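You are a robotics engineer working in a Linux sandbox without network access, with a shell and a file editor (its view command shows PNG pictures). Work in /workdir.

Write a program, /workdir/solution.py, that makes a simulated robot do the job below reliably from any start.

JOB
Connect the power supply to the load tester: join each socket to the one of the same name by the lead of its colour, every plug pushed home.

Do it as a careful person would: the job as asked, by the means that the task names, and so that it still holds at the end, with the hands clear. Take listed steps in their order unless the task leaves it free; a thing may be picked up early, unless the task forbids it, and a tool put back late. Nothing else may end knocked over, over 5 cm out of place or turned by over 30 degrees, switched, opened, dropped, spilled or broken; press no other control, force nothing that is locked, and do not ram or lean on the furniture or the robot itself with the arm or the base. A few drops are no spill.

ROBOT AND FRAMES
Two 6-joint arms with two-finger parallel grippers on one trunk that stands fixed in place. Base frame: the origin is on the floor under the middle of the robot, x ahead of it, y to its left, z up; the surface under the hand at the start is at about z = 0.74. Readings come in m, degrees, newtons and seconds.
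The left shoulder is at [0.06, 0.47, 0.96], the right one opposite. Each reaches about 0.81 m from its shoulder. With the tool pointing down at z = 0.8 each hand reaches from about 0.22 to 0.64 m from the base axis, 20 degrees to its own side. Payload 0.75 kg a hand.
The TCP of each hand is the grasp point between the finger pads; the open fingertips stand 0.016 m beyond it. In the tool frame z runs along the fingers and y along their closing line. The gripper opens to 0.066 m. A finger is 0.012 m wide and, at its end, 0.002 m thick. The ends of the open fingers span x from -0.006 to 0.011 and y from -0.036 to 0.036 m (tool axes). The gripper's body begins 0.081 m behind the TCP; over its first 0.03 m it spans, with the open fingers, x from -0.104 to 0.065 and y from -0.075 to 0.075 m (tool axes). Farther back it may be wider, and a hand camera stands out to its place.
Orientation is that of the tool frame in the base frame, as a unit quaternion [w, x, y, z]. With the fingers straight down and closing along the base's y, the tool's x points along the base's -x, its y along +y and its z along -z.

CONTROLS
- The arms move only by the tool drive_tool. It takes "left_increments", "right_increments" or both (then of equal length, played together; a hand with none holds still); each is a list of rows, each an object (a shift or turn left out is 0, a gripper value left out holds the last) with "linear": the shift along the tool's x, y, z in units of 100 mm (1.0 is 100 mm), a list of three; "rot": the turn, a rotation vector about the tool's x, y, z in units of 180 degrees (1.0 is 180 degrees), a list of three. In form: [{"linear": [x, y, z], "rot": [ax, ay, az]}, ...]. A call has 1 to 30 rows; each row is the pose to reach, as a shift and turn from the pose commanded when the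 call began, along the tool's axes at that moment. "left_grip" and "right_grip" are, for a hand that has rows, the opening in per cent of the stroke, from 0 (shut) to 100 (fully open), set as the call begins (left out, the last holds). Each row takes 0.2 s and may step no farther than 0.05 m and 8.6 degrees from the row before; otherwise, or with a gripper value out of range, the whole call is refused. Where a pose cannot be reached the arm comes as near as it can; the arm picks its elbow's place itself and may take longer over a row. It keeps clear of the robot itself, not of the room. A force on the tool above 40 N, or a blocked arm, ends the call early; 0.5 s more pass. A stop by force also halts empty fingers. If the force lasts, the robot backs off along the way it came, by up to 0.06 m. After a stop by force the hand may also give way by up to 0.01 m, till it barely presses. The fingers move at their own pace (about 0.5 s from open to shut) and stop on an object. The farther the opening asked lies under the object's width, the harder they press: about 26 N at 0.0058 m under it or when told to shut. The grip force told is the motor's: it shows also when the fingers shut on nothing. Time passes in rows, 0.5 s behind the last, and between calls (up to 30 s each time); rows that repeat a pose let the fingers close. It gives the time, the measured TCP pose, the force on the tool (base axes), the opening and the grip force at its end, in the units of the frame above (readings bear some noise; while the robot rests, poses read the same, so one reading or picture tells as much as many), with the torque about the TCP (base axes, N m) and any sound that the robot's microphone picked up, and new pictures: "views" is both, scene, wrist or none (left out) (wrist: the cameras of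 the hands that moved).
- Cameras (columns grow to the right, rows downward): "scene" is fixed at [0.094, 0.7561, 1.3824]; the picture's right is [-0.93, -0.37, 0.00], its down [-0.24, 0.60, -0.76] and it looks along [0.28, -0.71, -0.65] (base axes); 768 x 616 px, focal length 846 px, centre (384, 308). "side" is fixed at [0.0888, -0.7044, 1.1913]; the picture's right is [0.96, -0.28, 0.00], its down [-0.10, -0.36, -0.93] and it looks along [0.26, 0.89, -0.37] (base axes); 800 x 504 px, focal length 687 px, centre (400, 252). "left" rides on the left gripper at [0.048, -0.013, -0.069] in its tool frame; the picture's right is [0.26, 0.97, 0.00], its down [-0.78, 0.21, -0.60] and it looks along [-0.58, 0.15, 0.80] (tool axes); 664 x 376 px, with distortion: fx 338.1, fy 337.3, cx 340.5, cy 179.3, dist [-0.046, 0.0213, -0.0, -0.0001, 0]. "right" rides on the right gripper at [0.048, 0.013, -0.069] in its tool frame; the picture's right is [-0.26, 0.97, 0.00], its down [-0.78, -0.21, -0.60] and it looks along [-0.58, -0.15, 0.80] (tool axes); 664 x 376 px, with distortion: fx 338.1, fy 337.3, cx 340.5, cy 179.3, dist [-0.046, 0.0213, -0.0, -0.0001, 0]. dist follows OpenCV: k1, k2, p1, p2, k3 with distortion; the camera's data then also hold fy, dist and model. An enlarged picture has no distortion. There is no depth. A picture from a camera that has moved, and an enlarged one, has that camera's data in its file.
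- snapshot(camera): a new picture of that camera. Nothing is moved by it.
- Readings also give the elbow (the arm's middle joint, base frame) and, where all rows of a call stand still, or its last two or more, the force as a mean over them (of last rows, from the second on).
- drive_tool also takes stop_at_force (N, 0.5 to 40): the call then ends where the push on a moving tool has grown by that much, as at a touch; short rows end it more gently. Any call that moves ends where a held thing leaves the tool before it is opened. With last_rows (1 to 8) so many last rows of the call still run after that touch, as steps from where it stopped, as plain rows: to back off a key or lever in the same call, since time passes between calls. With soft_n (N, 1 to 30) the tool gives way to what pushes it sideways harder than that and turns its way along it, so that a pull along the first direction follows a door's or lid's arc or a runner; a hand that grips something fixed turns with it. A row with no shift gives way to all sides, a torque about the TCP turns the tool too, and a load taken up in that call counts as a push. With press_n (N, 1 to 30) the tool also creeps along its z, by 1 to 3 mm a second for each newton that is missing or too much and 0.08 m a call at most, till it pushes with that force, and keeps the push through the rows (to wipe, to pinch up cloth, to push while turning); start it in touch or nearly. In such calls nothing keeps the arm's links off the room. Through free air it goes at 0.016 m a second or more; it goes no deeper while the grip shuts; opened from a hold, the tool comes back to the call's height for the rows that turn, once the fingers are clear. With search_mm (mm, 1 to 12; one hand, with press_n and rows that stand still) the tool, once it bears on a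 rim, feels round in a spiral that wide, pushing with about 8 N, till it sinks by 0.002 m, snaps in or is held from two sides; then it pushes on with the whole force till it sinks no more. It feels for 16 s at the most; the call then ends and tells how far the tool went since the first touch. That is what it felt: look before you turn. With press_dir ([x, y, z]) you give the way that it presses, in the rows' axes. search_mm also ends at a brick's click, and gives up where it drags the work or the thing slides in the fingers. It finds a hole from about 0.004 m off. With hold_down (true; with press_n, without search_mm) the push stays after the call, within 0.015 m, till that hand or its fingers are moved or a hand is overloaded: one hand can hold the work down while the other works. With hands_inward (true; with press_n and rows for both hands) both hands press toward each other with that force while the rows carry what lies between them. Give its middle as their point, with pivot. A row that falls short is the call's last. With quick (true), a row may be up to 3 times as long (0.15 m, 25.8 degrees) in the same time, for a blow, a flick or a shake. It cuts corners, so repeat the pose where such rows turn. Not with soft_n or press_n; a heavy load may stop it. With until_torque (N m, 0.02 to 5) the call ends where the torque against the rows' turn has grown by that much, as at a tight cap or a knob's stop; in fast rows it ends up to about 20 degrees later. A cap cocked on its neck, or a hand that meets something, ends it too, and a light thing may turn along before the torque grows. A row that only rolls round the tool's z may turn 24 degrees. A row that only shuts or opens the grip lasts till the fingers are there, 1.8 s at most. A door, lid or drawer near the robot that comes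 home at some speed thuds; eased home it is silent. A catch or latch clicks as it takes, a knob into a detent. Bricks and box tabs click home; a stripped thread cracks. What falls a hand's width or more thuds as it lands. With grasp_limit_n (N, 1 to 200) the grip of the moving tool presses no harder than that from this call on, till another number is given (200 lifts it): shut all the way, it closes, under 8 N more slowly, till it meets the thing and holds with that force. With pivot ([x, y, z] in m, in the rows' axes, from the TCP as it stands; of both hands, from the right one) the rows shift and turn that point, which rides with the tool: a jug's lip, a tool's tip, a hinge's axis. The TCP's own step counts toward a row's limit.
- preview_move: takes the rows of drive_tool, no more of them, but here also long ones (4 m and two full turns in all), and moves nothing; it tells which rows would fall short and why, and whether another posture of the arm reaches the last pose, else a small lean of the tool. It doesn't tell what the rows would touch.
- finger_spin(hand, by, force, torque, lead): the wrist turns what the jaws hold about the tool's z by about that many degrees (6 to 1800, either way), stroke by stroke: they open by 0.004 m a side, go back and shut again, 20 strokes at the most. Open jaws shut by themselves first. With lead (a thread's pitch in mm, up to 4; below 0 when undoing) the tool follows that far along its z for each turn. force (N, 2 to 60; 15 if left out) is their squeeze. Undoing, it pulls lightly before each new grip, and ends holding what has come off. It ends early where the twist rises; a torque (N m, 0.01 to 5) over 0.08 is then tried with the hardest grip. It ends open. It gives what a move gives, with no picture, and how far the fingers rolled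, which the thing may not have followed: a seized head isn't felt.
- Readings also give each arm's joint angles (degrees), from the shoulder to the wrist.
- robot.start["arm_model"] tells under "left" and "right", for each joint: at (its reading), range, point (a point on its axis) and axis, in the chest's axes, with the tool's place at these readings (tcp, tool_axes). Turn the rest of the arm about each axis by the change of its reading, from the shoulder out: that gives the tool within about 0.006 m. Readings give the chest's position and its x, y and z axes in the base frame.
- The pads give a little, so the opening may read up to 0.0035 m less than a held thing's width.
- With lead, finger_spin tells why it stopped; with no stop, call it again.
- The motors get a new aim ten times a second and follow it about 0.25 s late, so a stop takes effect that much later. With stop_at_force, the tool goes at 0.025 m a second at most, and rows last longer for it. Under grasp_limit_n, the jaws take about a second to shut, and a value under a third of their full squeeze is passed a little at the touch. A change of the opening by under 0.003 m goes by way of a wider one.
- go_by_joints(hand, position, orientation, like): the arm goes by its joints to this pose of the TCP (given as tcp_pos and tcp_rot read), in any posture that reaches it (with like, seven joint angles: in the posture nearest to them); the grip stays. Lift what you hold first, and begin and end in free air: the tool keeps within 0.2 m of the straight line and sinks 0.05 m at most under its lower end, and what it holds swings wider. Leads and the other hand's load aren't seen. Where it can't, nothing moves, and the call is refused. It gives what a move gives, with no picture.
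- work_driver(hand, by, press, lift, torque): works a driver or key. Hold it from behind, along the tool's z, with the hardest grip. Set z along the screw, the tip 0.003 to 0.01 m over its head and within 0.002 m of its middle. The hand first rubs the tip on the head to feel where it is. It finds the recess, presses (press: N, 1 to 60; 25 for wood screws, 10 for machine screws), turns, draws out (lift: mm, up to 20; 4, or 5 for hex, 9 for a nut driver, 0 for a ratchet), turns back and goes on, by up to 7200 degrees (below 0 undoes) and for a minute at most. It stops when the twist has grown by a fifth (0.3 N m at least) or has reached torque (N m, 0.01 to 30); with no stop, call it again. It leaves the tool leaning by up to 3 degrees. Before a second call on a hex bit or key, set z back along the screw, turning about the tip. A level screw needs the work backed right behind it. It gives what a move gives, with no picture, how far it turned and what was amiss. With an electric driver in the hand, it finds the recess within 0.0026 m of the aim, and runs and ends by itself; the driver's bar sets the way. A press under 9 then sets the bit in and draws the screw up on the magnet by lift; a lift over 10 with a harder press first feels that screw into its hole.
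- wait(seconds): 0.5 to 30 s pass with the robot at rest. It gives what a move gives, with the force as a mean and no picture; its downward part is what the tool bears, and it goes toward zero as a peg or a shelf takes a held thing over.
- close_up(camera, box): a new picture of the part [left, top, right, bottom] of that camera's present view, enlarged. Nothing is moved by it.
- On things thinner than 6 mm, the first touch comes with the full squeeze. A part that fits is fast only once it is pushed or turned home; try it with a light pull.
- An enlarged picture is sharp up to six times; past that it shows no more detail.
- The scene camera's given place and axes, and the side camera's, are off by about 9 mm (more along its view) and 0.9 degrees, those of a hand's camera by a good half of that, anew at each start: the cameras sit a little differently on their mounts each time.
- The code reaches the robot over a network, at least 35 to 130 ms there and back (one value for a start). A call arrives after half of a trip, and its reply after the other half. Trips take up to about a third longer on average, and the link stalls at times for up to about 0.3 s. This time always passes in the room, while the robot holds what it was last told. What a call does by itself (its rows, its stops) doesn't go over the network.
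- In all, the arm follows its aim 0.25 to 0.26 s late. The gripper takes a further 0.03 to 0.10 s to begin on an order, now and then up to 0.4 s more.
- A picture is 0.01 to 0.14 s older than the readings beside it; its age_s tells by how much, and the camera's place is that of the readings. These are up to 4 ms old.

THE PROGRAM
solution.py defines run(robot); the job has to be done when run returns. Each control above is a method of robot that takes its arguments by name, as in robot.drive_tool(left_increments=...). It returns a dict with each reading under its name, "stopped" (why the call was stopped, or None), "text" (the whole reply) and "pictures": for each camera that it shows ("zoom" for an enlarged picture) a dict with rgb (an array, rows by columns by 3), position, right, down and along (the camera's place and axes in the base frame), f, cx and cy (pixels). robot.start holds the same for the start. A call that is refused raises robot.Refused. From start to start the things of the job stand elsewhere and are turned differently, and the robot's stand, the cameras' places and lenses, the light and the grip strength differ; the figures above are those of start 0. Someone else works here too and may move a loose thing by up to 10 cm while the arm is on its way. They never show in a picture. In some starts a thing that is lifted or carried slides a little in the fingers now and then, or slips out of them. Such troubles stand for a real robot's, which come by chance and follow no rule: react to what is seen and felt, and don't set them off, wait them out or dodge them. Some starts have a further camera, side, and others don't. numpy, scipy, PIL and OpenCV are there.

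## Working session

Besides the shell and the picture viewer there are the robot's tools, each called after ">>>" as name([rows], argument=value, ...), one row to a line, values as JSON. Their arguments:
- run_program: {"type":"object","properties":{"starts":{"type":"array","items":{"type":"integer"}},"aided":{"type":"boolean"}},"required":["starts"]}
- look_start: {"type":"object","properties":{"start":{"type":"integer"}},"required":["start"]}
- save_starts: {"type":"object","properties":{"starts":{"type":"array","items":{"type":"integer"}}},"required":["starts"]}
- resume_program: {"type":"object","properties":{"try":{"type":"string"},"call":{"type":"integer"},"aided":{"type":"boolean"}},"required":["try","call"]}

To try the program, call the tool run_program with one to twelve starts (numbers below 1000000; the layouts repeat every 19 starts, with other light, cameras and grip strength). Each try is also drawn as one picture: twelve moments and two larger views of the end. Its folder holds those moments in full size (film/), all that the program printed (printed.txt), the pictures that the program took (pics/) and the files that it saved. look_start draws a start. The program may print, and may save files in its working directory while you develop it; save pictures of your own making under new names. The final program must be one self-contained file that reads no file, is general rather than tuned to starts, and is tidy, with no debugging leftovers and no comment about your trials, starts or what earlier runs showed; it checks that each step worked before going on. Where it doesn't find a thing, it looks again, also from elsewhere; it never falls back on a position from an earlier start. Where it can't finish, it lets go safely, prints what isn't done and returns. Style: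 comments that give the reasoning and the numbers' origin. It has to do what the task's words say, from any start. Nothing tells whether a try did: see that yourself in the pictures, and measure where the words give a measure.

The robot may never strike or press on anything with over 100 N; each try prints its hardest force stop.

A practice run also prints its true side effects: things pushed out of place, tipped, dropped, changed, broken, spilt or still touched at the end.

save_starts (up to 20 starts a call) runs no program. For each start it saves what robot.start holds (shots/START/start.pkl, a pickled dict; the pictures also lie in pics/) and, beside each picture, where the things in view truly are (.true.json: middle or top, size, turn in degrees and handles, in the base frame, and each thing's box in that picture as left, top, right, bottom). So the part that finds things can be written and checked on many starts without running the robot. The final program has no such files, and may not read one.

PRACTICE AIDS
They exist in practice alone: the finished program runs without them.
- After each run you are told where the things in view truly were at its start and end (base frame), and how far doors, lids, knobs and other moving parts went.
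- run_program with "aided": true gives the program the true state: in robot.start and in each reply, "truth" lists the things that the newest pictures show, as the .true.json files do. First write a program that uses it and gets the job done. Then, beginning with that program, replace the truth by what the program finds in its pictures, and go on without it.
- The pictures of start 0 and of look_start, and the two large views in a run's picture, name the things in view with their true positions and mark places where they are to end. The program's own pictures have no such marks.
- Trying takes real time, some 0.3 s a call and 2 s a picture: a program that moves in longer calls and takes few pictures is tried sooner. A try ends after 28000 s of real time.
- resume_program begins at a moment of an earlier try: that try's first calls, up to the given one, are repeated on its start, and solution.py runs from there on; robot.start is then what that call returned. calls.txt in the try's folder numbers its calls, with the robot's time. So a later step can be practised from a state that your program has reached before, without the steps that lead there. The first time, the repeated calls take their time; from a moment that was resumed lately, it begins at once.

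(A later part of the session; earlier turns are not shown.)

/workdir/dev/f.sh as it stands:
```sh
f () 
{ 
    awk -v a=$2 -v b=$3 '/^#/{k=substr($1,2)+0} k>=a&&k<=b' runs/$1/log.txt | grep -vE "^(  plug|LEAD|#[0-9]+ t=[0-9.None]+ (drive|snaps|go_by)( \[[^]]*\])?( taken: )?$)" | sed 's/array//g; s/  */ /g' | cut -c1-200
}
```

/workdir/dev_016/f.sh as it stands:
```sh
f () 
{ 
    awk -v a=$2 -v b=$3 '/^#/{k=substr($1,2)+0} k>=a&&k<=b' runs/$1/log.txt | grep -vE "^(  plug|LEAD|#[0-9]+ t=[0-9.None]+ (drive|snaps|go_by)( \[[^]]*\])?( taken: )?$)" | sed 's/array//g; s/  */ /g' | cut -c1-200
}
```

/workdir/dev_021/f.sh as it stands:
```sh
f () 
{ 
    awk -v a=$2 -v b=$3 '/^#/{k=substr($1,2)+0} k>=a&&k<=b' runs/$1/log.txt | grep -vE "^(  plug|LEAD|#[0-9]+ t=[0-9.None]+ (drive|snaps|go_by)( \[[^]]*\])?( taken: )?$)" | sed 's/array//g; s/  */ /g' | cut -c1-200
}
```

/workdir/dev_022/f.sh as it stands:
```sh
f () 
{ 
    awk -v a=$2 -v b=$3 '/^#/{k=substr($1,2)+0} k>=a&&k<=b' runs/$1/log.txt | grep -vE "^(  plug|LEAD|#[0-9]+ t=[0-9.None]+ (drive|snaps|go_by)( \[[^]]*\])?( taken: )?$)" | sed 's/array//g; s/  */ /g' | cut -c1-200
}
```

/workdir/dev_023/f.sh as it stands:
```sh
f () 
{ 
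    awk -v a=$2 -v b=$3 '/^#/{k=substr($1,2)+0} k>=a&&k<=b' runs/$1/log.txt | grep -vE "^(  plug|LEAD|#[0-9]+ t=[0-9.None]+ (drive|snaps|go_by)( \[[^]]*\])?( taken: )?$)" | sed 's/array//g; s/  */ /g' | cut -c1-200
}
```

```bash
cd /workdir; cat dev/p7.py
```

```text
# ---------------------------------------------------------------- looking

class Eyes:
    """What the hands' cameras find out. The fixed cameras are too far off to be of use."""

    def __init__(self, rig, bench):
        self.rig, self.bench, self.arms = rig, bench, rig.arms
        self.pile, self.lifted = (), ()  # the Leads as last seen, and those of them that have been lifted since
        self.twists = []                 # the twists among them

    def look_at(self, targets, R, distance, opening=STROKE):
        """Take a picture of each arm's target, with the tool turned as R has it for that arm.
        The target shows just beyond the fingertips. What is out of reach is left out."""
        goals = {}
        for arm, target in targets.items():
            eye = arm.mount[:3, 3]
            sight = eye + unit(np.array([9, 0, 25]) * MM - eye) * distance
            goals[arm] = arm.nearest(pose(target - R[arm] @ sight, R[arm]))
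        goals = {arm: T for arm, T in goals.items() if arm.margin(T) > -0.5 * DEG}
        idle = {arm: self.bench.aside(arm) for arm in self.arms if len(self.bench.boxes) == 2}
        views = self.rig.travel({**idle, **goals}, dict.fromkeys(goals, opening), look=goals) if goals else {}
        return list(views.values())

    def face(self, aside, yaw, lean, roll, distance):
        """Each arm looks at its own side's panel, with the tool turned by these degrees."""
        targets = {arm: place(self.bench.boxes[box], (0, aside, 0.035)) for arm, box in zip(self.arms, BOXES)}
        R = turned(yaw * DEG, 0, roll * DEG) @ tool_axes(lean * DEG)
        return self.look_at(targets, dict.fromkeys(targets, R), distance)

    def calibrate(self):
        """Find the boxes, and learn the arms' errors by seeing them from several sides."""
        rig, bench = self.rig, self.bench
        for arm in self.arms:
            rig.sync(arm)
        first = rig.rest(self.arms, 3, dict.fromkeys(self.arms, STROKE), look=self.arms)
        for arm in self.arms:
            bench.fit_fingers(arm, [first[arm]])
        views, bench.sightings = [], []

        def search(new):
            for view in new:
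                views.append(view)
                bench.search(view)

        # Sweep along the far half of what the arms reach, till both boxes have shown.
        for aside in (0, 0.09, -0.09, 0.18, -0.18):
            targets = {arm: (0.49, y + aside, TABLE + 0.03) for arm, y in zip(self.arms, (0.2, -0.07))}
            search(self.look_at(targets, dict.fromkeys(targets, tool_axes(28 * DEG)), 0.28))
            if len(bench.boxes) == 2:
                break
        else:
            raise Setback('the supply and the tester are not both in sight')
        # The wrists' errors can only be told apart if the pictures differ in yaw, lean and roll.
        for stance in ((0, 0, 15, 0, 0.22), (0.06, 30, 24, 0, 0.26), (0, 28, 22, 8, 0.22), (0, 25, 36, -10, 0.19),
                       (0, -5, 30, 0, 0.19), (0, -25, 36, 10, 0.21), (-0.06, -28, 20, -8, 0.25)):
            search(self.face(*stance))
        # Seeing the other arm's box too ties the two arms' frames together. The right arm has the farther to go.
        for arm, box, inner, yaw, distance in ((self.arms[0], 'tester', 0.045, -20, 0.26),
                                               (self.arms[1], 'supply', -0.015, 42, 0.3)):
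            R = turned(yaw * DEG) @ tool_axes(35 * DEG)
            search(self.look_at({arm: place(bench.boxes[box], (0, inner, 0.035))}, {arm: R}, distance))
        for arm in self.arms:
            bench.fit_fingers(arm, [first[arm]] + [view for view in views if view.arm is arm])
        bench.adjust()
        print('sightings', collections.Counter((arm.hand, box) for arm, _, box, _ in bench.sightings), file=LOG)  # dev
        # With the errors roughly known, panels that were only partly in view count as well.
        bench.sightings = []
        for view, box in itertools.product(views, BOXES):
            bench.sight(view, box)
        bench.adjust()
        print('sightings', collections.Counter((arm.hand, box) for arm, _, box, _ in bench.sightings), np.sort(bench.misfits)[-4:], file=LOG)  # dev
        print('boxes', *(np.r_[T[:3, 3] / MM, heading(T) / DEG] for T in bench.boxes.values()), file=LOG)  # dev

    def screen(self, view, margin=1.0):
        """Mask the fingers, the boxes and the plugs that are home. Gives the camera's pose."""
        camera = view.arm.camera(view)
        view.screens = view.fingers(margin) + self.bench.cases(camera) + self.bench.seated(camera, 1.5 * margin)
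        return camera

    def plugs_in(self, view, colour, near=None):
        """The loose plugs in a view as (worth, pose); with `near`, only those about that pose."""
        camera, found = self.screen(view), []

        def wanted(point):
            """Before the robot and within its reach; with `near`, within a plug's length of that."""
            return 0.1 < point[0] < 0.7 and (near is None or norm(point - near[:3, 3]) < 0.04)

        for fit in find_plugs(view, camera, colour, TABLE, wanted, near):
            whole = len(Plug(colour).edges(inverse(fit.T)[:3, 3]).points)
            print('  plug', view.arm.hand, colour, (camera @ fit.T)[:3, 3] / MM, round(fit.likeness, 2), fit.found, fit.expected, whole, file=LOG)  # dev
            # Crossing cables can pass for a plug in one of these respects, but not in all three.
            if fit.likeness > 0.55 and fit.share > 0.5 and fit.found > 0.4 * whole:
                found.append((fit.likeness + fit.found / whole - norm(fit.T[:3, 3]), camera @ fit.T))
        return found

    def overview(self, aside):
        """Three pictures a hand. Between them they leave nothing hidden behind the fingers."""
        views, sides = [], dict(zip(self.arms, (1, -1)))
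        for depth, apart, lean, yaw, opening in ((0.28, 0.16, -18, -15, STROKE), (0.24, 0.24, -18, 0, STROKE),
                                                 (0.24, 0.2, 0, -15, 0)):
            x, y = self.bench.wall - depth, self.bench.middle + aside
            targets = {arm: (x, y + side * apart, TABLE) for arm, side in sides.items()}
            R = {arm: turned(side * yaw * DEG) @ tool_axes(lean * DEG) for arm, side in sides.items()}
            views += self.look_at(targets, R, 0.31, opening)
        return views

    def survey(self):
        """Look the table over. Gives the leads that aren't fully plugged in, from the bottom up."""
        bench, views = self.bench, []
        sighted = {colour: [] for colour in COLOURS if bench.open_ends(colour)}

        def search(new):
            views.extend(new)
            for view, colour in itertools.product(new, sighted):
                sighted[colour] += self.plugs_in(view, colour)

        def loose(colour):
            """The clearest plugs that one cable can join."""
            plugs = [bench.home(colour, end) for end in (0, 1) if (colour, end) in bench.plugged]
            for _, T in sorted(sighted[colour], key=lambda item: -item[0]):
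                if len(plugs) < 2 and all(0.025 < norm(T[:3, 3] - other[:3, 3]) < CABLE + 0.07 for other in plugs):
                    plugs.append(T)
            return plugs

        def pile():
            for view in views:
                self.screen(view, 2.0)
            chart = Chart(views, (0.14, bench.middle - 0.45), (0.46, 0.9))
            self.chart = chart  # dev
            leads = {colour: chart.lead(colour, loose(colour)[::-1], bench.open_ends(colour))
                     for colour in filter(loose, sighted)}
            # The lead that was lifted has come to lie on the rest, but for those that rode along on it.
            order = sorted((lead for lead in self.pile if lead.colour in leads), key=lambda lead: (
                lead not in self.lifted and lead.strayed(leads[lead.colour]), lead in self.lifted))
            self.twists = chart.twists(leads.values())
            return chart.piled(leads.values(), [lead.colour for lead in order])

        for aside in (0, 0.08, -0.08):
            search(self.overview(aside))
            if all(map(loose, sighted)):
                break
        leads = pile()
        unseen = [(self.arms[end], lead.plugs[end]) for lead in leads for end in (0, 1) if not lead.found[end]]
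        for arm, T in unseen:
            search(self.look_at({arm: T[:3, 3]}, {arm: tool_axes(-12 * DEG)}, 0.22))
        self.pile, self.lifted = pile() if unseen else leads, ()
        return self.pile

    def refit(self, view, hold):
        """Move a Hold to where its plug or cable shows now. Tells whether it does show."""
        before = hold.T  # dev
        if hold.station.on_plug:
            found = self.plugs_in(view, hold.colour, hold.T)
            if found:
                hold.T = max(found, key=lambda item: item[0])[1] @ inverse(hold.station.plug)
            print('refit', view.arm.hand, len(found), step_to(before, hold.T) / U, file=LOG)  # dev
            return bool(found)
        along, across = np.arange(-24, 25, 2) * MM, np.arange(-25, 25.1, 0.5) * MM
        grid = np.stack(np.meshgrid(along, across, [1.5 * RADIUS], indexing='ij'), -1)[:, :, 0]
        there = inverse(self.screen(view)) @ hold.T
        X, eye = place(there, grid), inverse(there)[:3, 3]
        tint = colour_scores(sample(view.rgb, view.project(X)))[..., COLOURS.index(hold.colour)] * view.shows(X)
        # Seen from aside, the cable covers a wider strip of the table.
        whole = np.abs(tint.sum(1) * 0.5 * MM * eye[2] / norm(eye[1:]) - 2.2 * RADIUS) < RADIUS
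        shows = whole.sum() >= 8  # a third of the stretch is enough for a line
        if shows:
            slope, offset = np.polyfit(along[whole], tint[whole] @ across / tint[whole].sum(1), 1)
            hold.T = hold.T @ pose((0, offset, 0), turned(np.arctan(slope)))
        print('refit cable', view.arm.hand, whole.sum(), np.median(tint.sum(1)) / 2, step_to(before, hold.T) / U, file=LOG)  # dev
        return shows

    def see_grip(self, view, hold):
        """Measure how a held plug sits. It can only slide and tip between the fingers; if it
        isn't where it was, it has done so, and the search is widened."""
        arm, plug = view.arm, Plug(hold.colour)
        view.screens, prior, best = view.fingers(0.0), inverse(arm.mount) @ hold.grip, None
        for wide in (1, 3):
            spread = np.diag([2 * MM * wide, 0.3 * MM, 1.5 * MM * wide, 0.7 * DEG, 3 * DEG * wide, 0.7 * DEG]) ** 2
            fit = fit_edges(view, plug, prior, prior, spread, (8, 5, 3, 1.5, 0.8, 0.5)[-3 - wide:])
            best = fit if best is None or fit.found > 1.2 * best.found else best
            if best.share > 0.7:
                break
        print('held', arm.hand, best.found, best.expected, step_to(prior, best.T) / U, 'tip', place(inverse(arm.mount @ best.T), TIP) / MM, 'lean', round(np.arctan2(*(arm.mount @ best.T)[[2, 0], 0] * (1, -1)) / DEG, 1), file=LOG)  # dev
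        SHOWN.append((view, [best]))  # dev
        if best.share > 0.45:
            hold.grip = arm.mount @ best.T
        view.screens = view.fingers(1.0) + [(part, inverse(best.T), 0.6) for part in plug.parts]

    def see_socket(self, view, hold):
        """The held plug's socket, as this picture shows it beside that plug."""
        self.see_grip(view, hold)
        view.screens += self.bench.seated(view.arm.camera(view), 1.2)
        box = list(BOXES)[hold.end]
        panel = self.bench.sight(view, box)
        fit = self.bench.fit  # dev
        print('socket', fit.found, fit.expected, step_to(self.bench.boxes[box], panel) / U, file=LOG)  # dev
        SHOWN[-1][1].append(fit)  # dev
        return panel @ pose(socket_at(box, hold.colour))

    def see_gap(self, view, camera, plug):
        """How far a plug stands out of its socket, as (gap, edge points found); None if it isn't
        there. Its edges can't be told from the frame's next to the panel, so those are masked.
        A plug has play to turn about its nose, and its cable draws it towards the other box."""
        bench, (colour, end) = self.bench, plug
        view.screens = view.fingers(1.0) + bench.cases(camera, 2.5) + bench.seated(camera, 1.0, bench.plugged - {plug})
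        home, lever = inverse(camera) @ bench.home(*plug), pose((NOSE, 0, 0))
        about_nose = carried(inverse(lever))
        spread = about_nose @ spread_of((3, 0.6, 0.3), (0.5, 0.5, 4)) @ about_nose.T
        # Home, askew, and stopped by the latch.
        guesses = [home @ lever @ pose((-out * MM, 0, 0), turned((1 - 2 * end) * yaw * DEG)) @ inverse(lever)
                   for out, yaw in ((0, 0), (2, 9), (6, 0))]
        fit = max((fit_edges(view, Plug(colour), T, T, spread, (4, 2, 1.2, 0.7)) for T in guesses),
                  key=lambda fit: fit.found)
        # An empty frame has edges of that colour too, but doesn't fill the plug's top with it.
        top = place(fit.T, np.array(list(itertools.product((-10, -6, -2), (-3, 0, 3), [6]))) * MM)
        tint = colour_scores(sample(view.rgb, view.project(top)[None]))[0, :, COLOURS.index(colour)] * view.shows(top)
        SHOWN[-1][1].append(fit)  # dev
        print('inspect', plug, fit.found, fit.expected, round(float(tint.mean()), 2), step_to(home, fit.T) / U, file=LOG)  # dev
        if 'REPLAY' in globals(): SEEN.append((plug, fit.found, fit.share, tint.mean(), inverse(home) @ fit.T))  # dev
        if fit.share > 0.45 and fit.found > 20 and tint.mean() > 0.75:
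            # The rounded rear edge makes a plug look 0.8 mm longer. Askew, it stands on one corner.
            off = inverse(home) @ fit.T
            return max(-off[0, 3] - 0.8 * MM, WIDTH[colour] / 2 * MM * abs(off[1, 0])), fit.found
        return None

    def inspect(self, plugs):
        """How far each of these plugs stands out of its socket. One that shows there from none
        of four sides is left out."""
        bench, seen = self.bench, collections.defaultdict(list)
        for count, (aside, yaw) in enumerate(((0, 18), (0, -18), (0.05, 0), (-0.05, 0))):
            if count >= 2 and all(plug in seen for plug in plugs):
                break
            for view in self.face(aside, yaw, 22, 0, 0.23):
                camera, end = view.arm.camera(view), self.arms.index(view.arm)
                box = list(BOXES)[end]
                view.screens = view.fingers(1.0) + bench.seated(camera, 1.2, bench.plugged | plugs)
                # The gap is measured from the panel as this same picture shows it.
                camera = bench.boxes[box] @ inverse(bench.sight(view, box)) @ camera
                SHOWN.append((view, [bench.fit]))  # dev
                for plug in sorted(plugs):
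                    sighting = plug[1] == end and self.see_gap(view, camera, plug)
                    if sighting:
                        seen[plug].append(sighting)
        return {plug: np.average([gap for gap, _ in found], weights=[points for _, points in found])
                for plug, found in seen.items()}


# ---------------------------------------------------------------- handling

# A held plug meets its socket best when aimed 2 mm high and 0.4 mm to the arm's own side, as the
# wrist gives way at the touch. The socket's chamfer takes about 1.5 mm; after a miss the aim
# goes round by that much.
AIMS = np.array([(0, 0), (0, 1), (1, 0.5), (-1, 0.5), (0, -1.2), (1.5, 1.5), (-1.5, -0.5)]) + (0.4, 2.0)
# Sideways pushes, in N, that rock a plug past the edges it catches on.
ROCKING = 2.5 * np.array([(1, 0), (1, 1), (-1, 1), (-1, -1), (1, -1), (0, 0)])


class Hands:
    """Taking up, carrying, laying down and plugging in."""

    def __init__(self, rig, bench, eyes):
        self.rig, self.bench, self.eyes = rig, bench, eyes

    @property
    def holds(self):
        return [arm.hold for arm in self.rig.arms if arm.hold]

    def check(self):
        """Each hand has to read the width of what it holds, less what the pads give."""
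        for hold in self.holds:
            if not -4.5 * MM < hold.arm.opening - hold.station.width < 1.5 * MM:
                raise Setback(f'the {hold.arm.hand} hand has no proper hold on the {hold.colour} lead')

    def take(self, holds):
        """Grasp a lead. Two looks on the way down make up for the arms' errors, and show
        whether it has been moved meanwhile."""
        rig, arms = self.rig, [hold.arm for hold in holds]

        def backed(distance):
            return {hold.arm: hold.backed(distance) for hold in holds}

        def widest(hold):
            """Wide fingers hide less of the plug, but there isn't always room for them."""
            return next((opening for opening in hold.opening + np.array([14, 7]) * MM
                         if cramp(hold.arm, self.bench, hold.backed(0.018), opening) < HOPELESS), hold.opening)

        # 45 mm back the fingertips clear any heap of leads, 15 to 18 mm back a plug that lies flat.
        wide = {hold.arm: widest(hold) for hold in holds}
        views = rig.travel({**{arm: self.bench.aside(arm) for arm in rig.arms}, **backed(0.045)}, wide, look=arms)
        far = [self.eyes.refit(views[hold.arm], hold) for hold in holds]
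        views = rig.drive(backed(0.018), 12, 1, look=arms)
        near = [self.eyes.refit(views[hold.arm], hold) for hold in holds]
        if not np.logical_or(far, near).all():
            raise Setback(f'the {holds[0].colour} lead is not where it was')
        rig.drive(backed(0.015), 6, 1, {hold.arm: hold.opening for hold in holds})
        rig.settle(backed(0.015), 1.5)
        on_plugs = {hold.arm: hold.backed(0) for hold in holds if hold.station.on_plug}
        rig.drive(backed(0), 5, 1, touching=len(on_plugs) < len(holds))
        rig.settle(on_plugs, 1.2)
        for hold in holds:
            print('down', hold.arm.hand, step_to(hold.backed(0), hold.arm.tool) / U, place(hold.arm.tool, TIP) / MM, hold.arm.force, file=LOG)  # dev
            hold.arm.hold = hold
        rig.rest(arms, 3, dict.fromkeys(arms, 0))
        for hold in holds:
            # The fingers centre the plug and square it up; the rest is as it lay.
            step = step_to(hold.grip, inverse(hold.arm.tool) @ hold.T @ hold.station.plug)
            hold.grip = stepped(hold.grip, step * (1, 0, 1, 0, 1, 0))
            print('shut', hold.arm.hand, round(hold.arm.opening / MM, 1), step / U, file=LOG)  # dev
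        self.check()

    def carry(self, *legs, pace=20, touching=False, look=()):
        """Take the held plugs through the legs, each a pose for either end of the lead."""
        routes = {hold.arm: [hold.carrying(leg[hold.end]) for leg in legs] for hold in self.holds}
        views = self.rig.drive(routes, pace, 1, look=look, touching=touching)
        self.check()
        return views

    def plugs(self):
        """Where the held plugs are; an end that isn't held is given the other's pose."""
        return [self.holds[0].plug, self.holds[-1].plug]

    def let_go(self, holds, room=0.0):
        """Open, and draw the fingers back the way they came."""
        arms = [hold.arm for hold in holds]
        self.rig.rest(arms, 3, {hold.arm: max(hold.opening, hold.arm.opening + 5 * MM) + room for hold in holds})
        for arm in arms:
            arm.hold = None
        self.rig.drive({arm: arm.tool @ pose((0, 0, -0.045)) for arm in arms}, 12)

    def lay_down(self, spot):
        """Lower the lead, from above that spot, and let go."""
        self.carry(lifted(spot.plugs, 0.012, 4 * MM), pace=12, touching=True)
        self.carry(lifted(spot.plugs, 0, 2 * MM), pace=4, touching=True)
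        self.let_go(self.holds, 4 * MM)

    def plug_in(self, hold):
        """Steer a plug by sight to just before its socket, then push till its latch snaps."""
        rig, arm, mating = self.rig, hold.arm, Mating(self, hold)
        home = self.bench.home(hold.colour, hold.end)
        for y, z in AIMS * (1 - 2 * rig.arms.index(arm), 1):
            # Gaps in mm. Nearer than 8, the plug hides its socket's frame.
            for gap in (18, 8):
                views = rig.drive({arm: mating.at(-gap, y, z)}, 5, 1, look=[arm])
                mating.socket = self.eyes.see_socket(views[arm], hold)
                print('nose', mating.nose, file=LOG)  # dev
                self.check()
                if cramp(arm, self.bench, hold.carrying(home), hold.station.width) >= HOPELESS:
                    raise Setback(f'the {hold.colour} plug has slid in the fingers')
            for gap in (4.5, 1.8):
                rig.drive({arm: mating.at(-gap, y, z)}, 2, 1)
            print('try', hold.colour, hold.end, y, z, mating.nose, file=LOG)  # dev
            if mating.press(y, z):
                print('HOME', hold.colour, hold.end, arm.hand, y, z, mating.nose, file=LOG)  # dev
                return self.let_go([hold])
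            mating.push([mating.nose - (back, 0, 0) for back in (1, 2.5, 4)], [(-1, 0, 0)] * 3)
            rig.drive({arm: mating.at(-14, y, z)}, 4, touching=True)
        raise Setback(f'the {hold.colour} plug does not go in')

    def push_home(self, hold, most):
        """Push on a plug that already sits in its socket, with `most` N at the most."""
        mating = Mating(self, hold)
        mating.press(*mating.nose[1:], mating.nose[0], most)
        self.let_go([hold])


class Mating:
    """A held plug at its socket. Points are those of its nose, in mm from the socket's mouth."""

    def __init__(self, hands, hold):
        self.hands, self.hold, self.rig = hands, hold, hands.rig
        self.socket = hands.bench.home(hold.colour, hold.end) @ pose((HOME, 0, 0))

    @property
    def nose(self):
        return place(inverse(self.socket) @ self.hold.plug, (NOSE, 0, 0)) / MM

    def at(self, *point):
        """The tool's pose that has the nose at this point."""
        return self.hold.carrying(self.socket @ pose(np.array(point) * MM - (NOSE, 0, 0)))

    @property
    def latched(self):
        return 'snap' in self.rig.heard

    def push(self, points, forces):
        """One row for each point, with the fingertips pushing by these forces, in N."""
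        arm, pushes = self.hold.arm, np.array(forces, float) @ self.socket[:3, :3].T
        try:
            self.rig.send({arm: arm.commands([self.at(*point) for point in points], pushes)})
        finally:
            # The robot may call itself blocked at the very snap; that plug is not to be drawn back.
            if self.latched:
                self.hands.bench.plugged.add((self.hold.colour, self.hold.end))
        print('push', np.array(forces[-1]), self.nose, arm.force, self.latched, file=LOG)  # dev
        self.hands.check()

    def press(self, y, z, depth=0.0, most=27):
        """Touch, and push harder step by step as long as the plug goes in. Tells whether its latch
        snapped. The nose reads below 0.3 mm on the rim and 4 mm where the latch begins. The push
        sets out gently, in case it is on the rim, and stays well under the robot's own stop at 40 N."""
        force = 7
        self.rig.heard.discard('snap')
        self.push([(depth + x, y, z) for x in (-0.5, 0, 0.3, 0.5, 0.5)],
                  [(share * force, 0, 0) for share in (0, 0.2, 0.6, 1, 1)])
        depths = [self.nose[0]]
        while not self.latched and force < most:
            force += 2
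            ahead = self.nose + (1.2 if depths[-1] < 1 else 2.5, 0, 0)
            self.push([ahead] * len(ROCKING), [(force, *way) for way in ROCKING])
            depths.append(self.nose[0])
            # Still on the rim, or jammed short of the latch for two pushes: more force won't help.
            if depths[-1] < 0.3 or len(depths) > 3 and depths[-1] < min(4, depths[-3] + 0.3):
                break
        if self.latched:
            # The snap relieves the arm, so push once more, up to the stop.
            force += 3
            self.push([self.nose + (1, 0, 0)] * 3, [(force, 0, 0)] * 3)
        # Ease off: the sprung arm would jump once it is free.
        self.push([self.nose] * 5, [(force * share, 0, 0) for share in (0.7, 0.4, 0.2, 0, 0)])
        return self.latched
```

```bash
cd /workdir; source dev/f.sh; grep -H "GAPS\|RESEAT" runs/026_start*/log.txt | cut -c10-220; f 026_start1005 318 345
```

```text
start1005/log.txt:GAPS {'b0': 0.0, 'r0': 0.2}
start1005/log.txt:GAPS {'b0': 0.0, 'o0': 0.1}
start1005/log.txt:GAPS {'b0': 0.1, 'b1': 0.1, 'g0': 2.4, 'g1': 0.2, 'o0': 0.1, 'o1': 0.1, 'r0': 0.1, 'r1': 0.7, 'y0': 0.1, 'y1': 0.1}
start1005/log.txt:RESEAT ('green', 0) 2.4 0.0016326530612244896
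start1005/log.txt:GAPS {'b0': 0.1, 'b1': 0.1, 'g0': 2.4, 'g1': 0.2, 'o0': 0.2, 'o1': 0.1, 'r0': 0.2, 'r1': 0.6, 'y0': 0.2, 'y1': 0.2}
start1005/log.txt:RESEAT ('green', 0) 2.4 0.0016326530612244896
start1005/log.txt:GAPS {'b0': 0.0, 'b1': 0.1, 'g0': 2.3, 'g1': 0.1, 'o0': 0.1, 'o1': 0.0, 'r0': 0.2, 'r1': 0.5, 'y0': 0.1, 'y1': 0.1}
start1010/log.txt:GAPS {'b0': 0.1, 'r0': 0.3}
start1010/log.txt:GAPS {'b0': 0.1, 'o0': 0.1}
start1010/log.txt:GAPS {'b0': 0.1, 'b1': 0.4, 'g0': 0.3, 'g1': 0.1, 'o0': 0.1, 'o1': 0.2, 'r0': 0.5, 'r1': 1.2, 'y0': 0.2, 'y1': 0.2}
start1011/log.txt:GAPS {}
start1011/log.txt:GAPS {'b0': 0.1, 'r0': 0.2}
start1011/log.txt:GAPS {'b0': 0.1, 'o0': 0.2}
start1011/log.txt:GAPS {'b0': 0.1, 'b1': 0.1, 'g0': 0.3, 'g1': 0.3, 'o0': 0.3, 'o1': 0.1, 'r0': 0.3, 'r1': 0.8, 'y0': 0.2, 'y1': 0.1}
start1013/log.txt:GAPS {'b0': 0.0, 'r0': 0.2}
start1013/log.txt:GAPS {'b0': 0.1, 'o0': 0.2}
start1013/log.txt:GAPS {'b0': 0.0, 'b1': 0.1, 'g0': 1.3, 'g1': 0.3, 'o0': 0.3, 'o1': 0.1, 'r0': 0.4, 'r1': 0.8, 'y0': 0.1, 'y1': 0.1}
start1020/log.txt:GAPS {'b0': 0.2, 'r0': 0.5}
start1020/log.txt:GAPS {'b0': 0.1, 'o0': 0.3}
start1020/log.txt:GAPS {'b0': 0.1, 'b1': 0.2, 'g0': 0.2, 'g1': 0.1, 'o0': 0.3, 'o1': 0.2, 'r0': 0.6, 'r1': 1.0, 'y0': 0.1, 'y1': 0.1}
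start1026/log.txt:GAPS {'b0': 0.1, 'r0': 0.2}
start1026/log.txt:GAPS {'b0': 0.1, 'o0': 0.2}
start1026/log.txt:GAPS {'b0': 0.1, 'b1': 0.2, 'g0': 0.2, 'g1': 0.2, 'o0': 0.2, 'o1': 0.2, 'r0': 0.2, 'r1': 0.6, 'y0': 0.2, 'y1': 0.6}
start1031/log.txt:GAPS {'b0': 0.0, 'r0': 0.3}
start1031/log.txt:GAPS {'b0': 0.1, 'o0': 0.1}
start1031/log.txt:GAPS {'b0': 0.1, 'b1': 0.1, 'g0': 0.2, 'g1': 0.4, 'o0': 0.1, 'o1': 0.2, 'r0': 0.1, 'r1': 0.9, 'y0': 0.1, 'y1': 0.2}
start1039/log.txt:GAPS {'b0': 0.1, 'o0': 0.1}
start1039/log.txt:GAPS {'b0': 0.0, 'r0': 0.2}
start1039/log.txt:GAPS {'b0': 0.1, 'b1': 0.1, 'g0': 0.1, 'g1': 0.1, 'o0': 0.2, 'o1': 0.2, 'r0': 0.3, 'r1': 0.5, 'y0': 0.2, 'y1': 0.1}
start1040/log.txt:GAPS {'b0': 0.1, 'o0': 0.2}
start1040/log.txt:GAPS {'b0': 0.1, 'r0': 0.1}
start1040/log.txt:GAPS {'b0': 0.1, 'b1': 0.4, 'g0': 0.2, 'g1': 0.0, 'o0': 0.3, 'o1': 0.4, 'r0': 0.2, 'r1': 1.0, 'y0': 0.2, 'y1': 0.2}
start1041/log.txt:GAPS {'b0': 0.0, 'r0': 0.2}
start1041/log.txt:GAPS {'b0': 0.1, 'o0': 0.3}
start1041/log.txt:GAPS {'b0': 0.1, 'o0': 0.3}
start1041/log.txt:GAPS {'b0': 0.1, 'b1': 0.2, 'g0': 1.5, 'g1': 0.2, 'o0': 0.1, 'o1': 0.3, 'r0': 0.3, 'r1': 0.7, 'y0': 0.2, 'y1': 0.2}
start41/log.txt:GAPS {'b0': 0.1, 'r0': 0.3}
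start41/log.txt:GAPS {'b0': 0.1, 'o0': 0.2}
start41/log.txt:GAPS {'b0': 0.0, 'b1': 0.1, 'g0': 0.5, 'g1': 0.1, 'o0': 0.2, 'o1': 0.2, 'r0': 0.5, 'r1': 0.4, 'y0': 0.2, 'y1': 0.0}
start51/log.txt:GAPS {'b0': 0.1, 'r0': 0.5}
start51/log.txt:GAPS {'b0': 0.1, 'o0': 0.3}
start51/log.txt:GAPS {'b0': 0.1, 'b1': 0.1, 'g0': 0.2, 'g1': 0.1, 'o0': 0.3, 'o1': 0.0, 'r0': 0.5, 'r1': 0.7, 'y0': 0.3, 'y1': 0.0}
try yellow 1 -0.4 2.0 [-1.1 -1.4 1. ]
push [7 0 0] [ 2.7 -0.9 1.4] [-6.6 -0.5 1.3] False
push [9. 0. 0.] [ 5.8 -0.3 1.1] [-11.4 -1.8 2. ] False
#321 t=772.9 drive heard: snap
push [11. 0. 0.] [ 9.5 -0.3 0.6] [-15.4 -4.2 5.8] True
push [14 0 0] [ 9.6 -0.3 0.5] [-17.7 -4.4 6.3] True
push [0 0 0] [9.1 0.1 0.8] [0. 0.4 0.9] True
HOME yellow 1 right -0.4 2.0 [9.1 0.1 0.8]
inspect ('blue', 0) 46 50 1.0 [-0.7 -0. 0.1 -0.1 0.1 0.7]
inspect ('green', 0) 59 86 1.0 [-3. -0.6 0.2 -0.4 0.2 2.3]
inspect ('orange', 0) 78 88 1.0 [-0.4 0.1 0.2 0.3 0.3 -0.5]
inspect ('red', 0) 55 63 1.0 [-0.9 0.1 0.2 -0.4 0.1 -0.4]
inspect ('yellow', 0) 66 72 1.0 [-0.8 -0.1 0.1 0. 0.1 0.1]
inspect ('blue', 1) 62 83 1.0 [-0.6 0. 0.1 -0.2 0.1 -1.5]
inspect ('green', 1) 57 72 1.0 [-1. 0.1 0.1 0.2 0. -1.1]
inspect ('orange', 1) 83 92 1.0 [-0.3 0.5 0.6 0.3 0.8 -0.2]
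inspect ('red', 1) 83 92 1.0 [-1.5 0.6 0.2 -0.1 0.2 -1.3]
inspect ('yellow', 1) 72 88 1.0 [-0.8 0.1 0. -0.1 -0. -0.4]
inspect ('blue', 0) 70 84 1.0 [-0.7 0. -0. -0.1 -0. 0.7]
inspect ('green', 0) 60 88 1.0 [-3.3 0.4 0.1 0.5 0.1 -0.6]
inspect ('orange', 0) 84 92 1.0 [ 0. 0.3 -0. -0.1 -0.2 -0.3]
inspect ('red', 0) 56 78 1.0 [-0.7 -0.1 -0.1 -0.1 -0.2 0.4]
inspect ('yellow', 0) 62 98 1.0 [-0.9 0.3 0. -0. -0. 0.1]
inspect ('blue', 1) 62 67 1.0 [-0.6 -0.1 0.1 0.1 0.1 -0. ]
inspect ('green', 1) 60 62 1.0 [-0.9 0.4 0.1 0. 0.1 -1. ]
inspect ('orange', 1) 13 54 0.0 [-2.4 -0.4 0. 0. 0. -0.4]
inspect ('red', 1) 58 58 0.67 [-1.3 0.8 0. -0.4 0.1 -0.5]
inspect ('yellow', 1) 73 88 1.0 [-0.8 0.2 0.1 0.2 0.1 -0.5]
GAPS {'b0': 0.1, 'b1': 0.1, 'g0': 2.4, 'g1': 0.2, 'o0': 0.1, 'o1': 0.1, 'r0': 0.1, 'r1': 0.7, 'y0': 0.1, 'y1': 0.1}
RESEAT ('green', 0) 2.4 0.0016326530612244896
refit left 0 [0. 0. 0. 0. 0. 0.]
refit left 0 [0. 0. 0. 0. 0. 0.]
SETBACK the green lead is not where it was
inspect ('blue', 0) 46 50 1.0 [-0.7 0. 0. -0. -0. 0.8]
inspect ('green', 0) 59 87 1.0 [-3.1 -0.6 0.2 -0.3 0.2 2.4]
inspect ('orange', 0) 79 89 1.0 [-0.5 0.2 0.2 0.3 0.3 -0.6]
inspect ('red', 0) 50 59 1.0 [-1.1 0.1 0.1 -0.2 0.1 -1.3]
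inspect ('yellow', 0) 68 73 1.0 [-1. -0. 0.2 0.1 0.2 0.5]
inspect ('blue', 1) 65 83 1.0 [-0.5 0. 0.1 -0.3 0.1 -1.1]
inspect ('green', 1) 60 74 1.0 [-1. 0.2 0.1 0.3 0.1 -0.9]
inspect ('orange', 1) 80 88 1.0 [-0.5 0.4 0.6 0.3 0.8 -0.2]
inspect ('red', 1) 84 92 1.0 [-1.4 0.5 0.1 -0.2 0.1 -1.3]
inspect ('yellow', 1) 74 88 1.0 [-1.2 0.2 0.3 -0.1 0.3 0.3]
inspect ('blue', 0) 74 84 1.0 [-0.8 0.1 0. 0.1 0. 0.6]
inspect ('green', 0) 61 88 1.0 [-3.2 0.3 0.1 0.4 0.1 -1.2]
inspect ('orange', 0) 83 91 1.0 [-0. 0.3 -0. -0.1 -0.1 -0.4]
inspect ('red', 0) 55 77 1.0 [-0.7 -0.1 -0. -0. -0.1 0.1]
inspect ('yellow', 0) 60 98 1.0 [-0.9 0.3 0.1 -0. 0.1 -0.3]
inspect ('blue', 1) 62 66 1.0 [-0.5 -0. 0.1 0. 0.1 0.2]
inspect ('green', 1) 60 62 1.0 [-1. 0.4 0.1 0.1 0. -1. ]
inspect ('orange', 1) 15 59 0.0 [-2.3 -0.4 0. 0. 0. -0.6]
inspect ('red', 1) 57 57 0.67 [-1.4 0.9 0. -0.5 0.2 -0.7]
inspect ('yellow', 1) 74 88 1.0 [-0.7 0.3 0. 0.2 -0.1 -0.1]
GAPS {'b0': 0.1, 'b1': 0.1, 'g0': 2.4, 'g1': 0.2, 'o0': 0.2, 'o1': 0.1, 'r0': 0.2, 'r1': 0.6, 'y0': 0.2, 'y1': 0.2}
RESEAT ('green', 0) 2.4 0.0016326530612244896
refit left 0 [0. 0. 0. 0. 0. 0.]
refit left 0 [0. 0. 0. 0. 0. 0.]
SETBACK the green lead is not where it was
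inspect ('blue', 0) 47 50 1.0 [-0.7 -0. 0. -0.1 -0. 0.5]
inspect ('green', 0) 63 86 1.0 [-3. -0.6 0.2 -0.4 0.1 2.1]
inspect ('orange', 0) 78 87 1.0 [-0.4 0.1 0.2 0.4 0.3 -0.5]
inspect ('red', 0) 43 55 1.0 [-1.1 0.2 0.1 -0.2 0.1 -1.7]
inspect ('yellow', 0) 67 72 1.0 [-0.9 -0.1 0.1 0. 0.1 0.2]
inspect ('blue', 1) 65 82 1.0 [-0.5 0. 0. -0.2 0. -0.9]
inspect ('green', 1) 60 74 1.0 [-0.9 0.1 0.1 0.1 0. -1.1]
inspect ('orange', 1) 82 87 0.67 [-0.4 0.4 0.5 0.2 0.6 -0.4]
inspect ('red', 1) 82 92 1.0 [-1.3 0.6 0.1 -0.1 0.2 -1.2]
inspect ('yellow', 1) 72 88 1.0 [-1. 0.1 0.1 -0.2 0.1 -0.1]
inspect ('blue', 0) 73 84 1.0 [-0.8 -0. 0.1 -0.1 0. -0.1]
inspect ('green', 0) 61 88 1.0 [-3.2 0.3 0.1 0.4 0.1 -0.9]
inspect ('orange', 0) 84 91 1.0 [ 0.1 0.4 -0.1 0.1 -0.2 -0. ]
inspect ('red', 0) 53 77 1.0 [-0.7 -0.1 -0.1 -0.1 -0.1 0.2]
inspect ('yellow', 0) 67 98 1.0 [-0.8 0.3 0.1 -0. 0.1 0. ]
inspect ('blue', 1) 62 67 1.0 [-0.6 -0.1 0.2 0.1 0.1 -0.2]
inspect ('green', 1) 61 62 1.0 [-1. 0.3 0.2 0.1 0.1 -1.8]
inspect ('orange', 1) 13 53 0.0 [-2.3 -0.3 0. 0. 0. -0.2]
inspect ('red', 1) 57 57 0.67 [-1.3 0.7 0. -0.4 0.1 -0.6]
inspect ('yellow', 1) 74 88 1.0 [-0.8 0.1 0.1 0.3 0. -0.7]
inspect ('blue', 0) 75 84 1.0 [-0.6 -0.1 -0. 0. -0.1 -0.2]
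inspect ('green', 0) 44 47 0.67 [-3.2 0.3 0.3 0.5 0.2 -0.8]
inspect ('orange', 0) 84 90 1.0 [-0.2 0.3 0.2 -0.2 0.1 -0.2]
inspect ('red', 0) 15 18 0.78 [ 0. -0.2 0. -0. -0. -0.3]
inspect ('yellow', 0) 71 98 1.0 [-1.1 0.2 0.2 0. 0.2 -0.1]
inspect ('blue', 1) 62 69 1.0 [-0.7 -0.1 0.3 0.1 0.2 -0.5]
inspect ('green', 1) 59 62 1.0 [-0.8 0.4 0.1 0.1 0. -0.9]
inspect ('orange', 1) 70 96 1.0 [ 0.6 0.1 -0.2 -0.1 -0.2 -0.1]
inspect ('red', 1) 73 74 1.0 [-1.3 0.6 0.1 -0.5 0.1 -1.4]
inspect ('yellow', 1) 71 88 1.0 [-0.7 0.3 -0.1 0.1 -0.1 0.2]
GAPS {'b0': 0.0, 'b1': 0.1, 'g0': 2.3, 'g1': 0.1, 'o0': 0.1, 'o1': 0.0, 'r0': 0.2, 'r1': 0.5, 'y0': 0.1, 'y1': 0.1}
real 2159s, in calls 1064s, calls 343
```

```bash
cd /workdir; grep -H "HOME green 0" runs/026_start*/log.txt | cut -c10-120; ls runs/026_start1005 runs/026_start1005/pics | tail -60; grep -i "green" runs/026_start1005/printed.txt | head
```

```text
start1005/log.txt:HOME green 0 left 0.4 2.0 [ 6.5 -0.5  2. ]
start1010/log.txt:HOME green 0 left 0.4 2.0 [ 6.  -0.3  1.9]
start1011/log.txt:HOME green 0 left 0.4 2.0 [ 6.  -0.2  2. ]
start1013/log.txt:HOME green 0 left 0.4 2.0 [ 5.9 -0.3  1.9]
start1020/log.txt:HOME green 0 left 0.4 2.0 [ 7.4 -0.2  1.2]
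start1026/log.txt:HOME green 0 left 0.4 2.0 [ 6.4 -0.   1.6]
start1031/log.txt:HOME green 0 left 0.4 2.0 [ 5.7 -0.8  2. ]
start1039/log.txt:HOME green 0 left 0.4 2.0 [ 6.9 -0.5  1.7]
start1040/log.txt:HOME green 0 left 0.4 2.0 [ 6.6 -0.2  1.7]
start1041/log.txt:HOME green 0 left 0.4 2.0 [5.6 0.2 1.1]
start41/log.txt:HOME green 0 left 0.4 2.0 [ 5.8 -0.1  1.8]
start51/log.txt:HOME green 0 left 0.4 2.0 [ 7.2 -0.   1.6]
326_left.json
326_left.png
326_right.json
326_right.png
328_left.json
328_left.png
328_right.json
328_right.png
329_left.json
329_left.png
329_right.json
329_right.png
330_left.json
330_left.png
330_right.json
330_right.png
341_left.json
341_left.png
342_left.json
342_left.png
353_right.json
353_right.png
354_right.json
354_right.png
365_left.json
365_left.png
365_right.json
365_right.png
366_left.json
366_left.png
366_right.json
366_right.png
368_left.json
368_left.png
369_left.json
369_left.png
372_left.json
372_left.png
372_right.json
372_right.png
373_left.json
373_left.png
373_right.json
373_right.png
375_left.json
375_left.png
376_left.json
376_left.png
378_left.json
378_left.png
378_right.json
378_right.png
379_left.json
379_left.png
379_right.json
379_right.png
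380_left.json
380_left.png
380_right.json
380_right.png
Setback: the green lead is not where it was.
Setback: the green lead is not where it was.
Not pushed home: green at the supply
```

```bash
cd /workdir; cat dev/rp.py dev/mont.py; grep -n "class Plug" -A60 solution.py | head -130
```

```text
"""rp(run, cp) steps the present code from a checkpoint against the recorded replies."""
import sys, glob; sys.path.insert(0, '/workdir/dev')
from replay import Replay, Over
from mont import mont
REPLAY = True
for _f in sorted(glob.glob('/workdir/dev/p[0-9]*.py')) + ['/workdir/dev/rec.py']:
    exec(compile(open(_f).read(), _f, 'exec'))
exec('def overlay' + open('/workdir/dev/lib.py').read().split('def overlay')[1].split('\nU =')[0])
Arm.berth = 0.0; Eyes.pile = Eyes.lifted = (); Rig.heard = set()
def load(run, k, upto=None):
    R = Replay('/workdir/runs/' + run, upto); R.k = k
    rec = Recorder(R); rec.calls = [None] * (k + 1)
    job = restore(f'/workdir/runs/{run}/cp_{k:03d}.pkl', rec)
    for arm in job.arms: arm.cast = colour_cast(R.start['pictures'][arm.hand]['rgb'])
    if job.planner and not hasattr(job.planner, 'dice'): job.planner = Planner(job.arms, job.bench)
    return job, R
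def rp(run, k, upto=None, steps=1, hook=None):
    job, R = load(run, k, upto)
    if hook: hook(job)
    try:
        for _ in range(steps): job.step()
    except Over: pass
    except Setback as e: print('SETBACK', e, file=LOG)
    return job, R
if __name__ == '__main__' and len(sys.argv) > 2:
    rp(sys.argv[1], int(sys.argv[2]), int(sys.argv[3]) if len(sys.argv) > 3 else None)
    print(LOG.getvalue())
def view_at(job, R, k, hand):
    job.rig.note(R.full(k)); arm = job.arms[HANDS.index(hand)]
    return job.rig.views([arm])[arm]
import sys, cv2, numpy as np, glob
def mont(files, out, cols=2, flip=False, w=None):
    ims=[]
    for f in files:
        im=cv2.imread(f) if isinstance(f,str) else f
        if flip: im=np.ascontiguousarray(im[::-1,::-1])
        if w: im=cv2.resize(im,(w,int(im.shape[0]*w/im.shape[1])),interpolation=cv2.INTER_AREA)
        if isinstance(f,str): cv2.putText(im,f.split('/')[-1][:-4],(5,15),0,0.5,(255,0,255),1)
        ims.append(im)
    H=max(i.shape[0] for i in ims); W=max(i.shape[1] for i in ims)
    rows=(len(ims)+cols-1)//cols
    M=np.zeros((rows*H,cols*W,3),np.uint8)
    for k,i in enumerate(ims): M[k//cols*H:k//cols*H+i.shape[0],k%cols*W:k%cols*W+i.shape[1]]=i
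    cv2.imwrite(out,M)
if __name__=='__main__':
    d=sys.argv[1]; cols=int(sys.argv[2]); flip='f' in sys.argv[3]
    w=''.join(c for c in sys.argv[3] if c.isdigit())
    fs=[]
    for a in sys.argv[4:]: fs+=sorted(glob.glob(f'{d}/pics/{a}*.png'))
    mont(fs,'v/m.jpg',cols,flip,int(w) if w else None)
278:class Plug:
279-    """A plug's shape, about its middle, with x along its nose: a cream nose, a coloured
280-    body with rounded edges, and a black boot that tapers to the cable."""
281-    depth = 1.5
282-
283-    def __init__(self, colour):
284-        def section(x, half_width, half_height):
285-            return x, (-half_width, half_width), (-half_height, half_height)
286-
287-        self.colour, half, nose = COLOURS.index(colour), WIDTH[colour] / 2, NOSE_HEIGHT[colour] / 2
288-        # In mm: the body is 25.8 long and 12.9 high, the nose 2.1 narrower on each side; the
289-        # boot sets out 1.6 narrower and ends a little thicker than the cable, of which the stub is the first 10.
290-        self.body = Solid(0, section(-12.9, half - 0.05, 6.45), section(12.9, half - 0.05, 6.45))
291-        self.nose = Solid(0, section(12.9, half - 2.1, nose), section(NOSE / MM, half - 2.1, nose))
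292-        self.boot = Solid(0, section(-TAIL / MM, 3.6, 3.6), section(-12.9, half - 1.6, 5.0))
293-        self.stub = Solid(0, section(-TAIL / MM - 10, 2.5, 2.5), section(-TAIL / MM, 2.5, 2.5))
294-        self.parts = (self.body, self.stub, self.boot, self.nose)
295-
296-    def edges(self, eye):
297-        """Where the body's colour ends: its own silhouette, and the other parts' before it."""
298-        rows = self.body.outline(eye, pitch=1.0, trim=1.5, bevel=1.2)
299-        free = [part.entry(eye, rows[:, :3], 0.5) > 1 for part in (self.nose, self.boot)]
300-        found = [tinted(rows[free[0] & free[1]], self.colour)]
301-        for k, part in enumerate((self.nose, self.boot)):
302-            rows = part.outline(eye, pitch=1.0, trim=1.0) * np.r_[np.ones(6), -np.ones(3), 1]
303-            behind = self.body.entry(eye, rows[:, :3] - 0.8 * MM * rows[:, 6:9])
304-            found.append(tinted(rows[(behind > 0.98) & (behind < np.inf)], self.colour, 24 * (k + 1)))
305-        return Edges(np.concatenate(found))
306-
307-
308-class Fingers:
309-    """The two fingers at some opening, in the tool frame."""
310-    depth = 1.5
311-
312-    def __init__(self, opening, length=30):
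313-        def section(up, side):
314-            # In mm, from the fingers' outlines in the hands' pictures: a tip lies 16 beyond the TCP
315-            # and is 9.7 wide and 2.6 thick, and each of its four faces slopes from there.
316-            inner = opening / MM / 2 + 0.05
317-            return (16.0 - up, (-1.5 - 0.358 * up, 8.2 + 0.207 * up),
318-                    (side * (inner + 0.098 * up), side * (inner + 2.6 + 0.416 * up)))
319-
320-        self.top = (16.0 - length) * MM
321-        self.solids = [Solid(2, section(0, side), section(length, side)) for side in (-1, 1)]
322-
323-    def edges(self, eye):
324-        rows = np.concatenate([tinted(solid.outline(eye, 1.0, 0.5), DARK, 24 * k)
325-                               for k, solid in enumerate(self.solids)])
326-        return Edges(rows[rows[:, 2] > self.top + 1e-5])
327-
328-
329-@functools.lru_cache(None)
330-def hand_points(opening):
331-    """Points on the outside of the fingers, the rail and both camera mounts, in the tool frame.
332-    The body's extent is the one that the task gives."""
333-    fingers = Fingers(opening, 65).solids
334-    points = [(1 - k) * solid.corners[:4] + k * solid.corners[4:] for solid in fingers for k in np.linspace(0, 1, 7)]
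335-    rail = itertools.product((-22, 22), np.linspace(-75, 75, 16), (-72, -95))
336-    front = itertools.product(np.linspace(-104, -30, 5), (-22, 22), [-81])
337-    rear = itertools.product((40, 65), (-25, 25), (-57, -81))
338-    return np.concatenate(points + [np.array([*rail, *front, *rear]) * MM])
```

```bash
cd /workdir; python3 - <<'E'
import cv2, numpy as np
d='runs/026_start1005/pics/'
ims=[]
for n in ('365_left','366_left','368_left','369_left'):
    im=cv2.imread(d+n+'.png')[::-1,::-1]
    im=np.clip(im.astype(float)*1.5,0,255).astype(np.uint8)
    ims.append(im)
M=np.vstack([np.hstack(ims[:2]),np.hstack(ims[2:])])
cv2.imwrite('v/m.jpg',M)
E
grep -B12 -A3 "HOME green 0" runs/026_start1005/log.txt | cut -c1-160
```

```text
#213 t=551.9 drive
push [7 0 0] [-0.8  0.3  2.2] [-4.5 -0.9 -1. ] False
#214 t=553.7 drive
push [9. 0. 0.] [1.4 0.5 2.1] [-8.1 -0.2  1.4] False
#215 t=555.5 drive
push [11.  0.  0.] [4.1 0.6 2. ] [-10.9   0.9   1.2] False
#216 t=557.3 drive heard: snap
push [13.  0.  0.] [6.9 0.4 2. ] [-17.7   5.    5.7] True
#217 t=558.5 drive
push [16  0  0] [6.8 0.6 2. ] [-19.9   3.    2.1] True
#218 t=560.1 drive
push [0 0 0] [ 6.5 -0.5  2. ] [ 0.1 -2.2  1.3] True
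HOME green 0 left 0.4 2.0 [ 6.5 -0.5  2. ]
#219 t=561.5 drive
#220 t=562.8 drive
#221 t=563.8 drive ['right']
```

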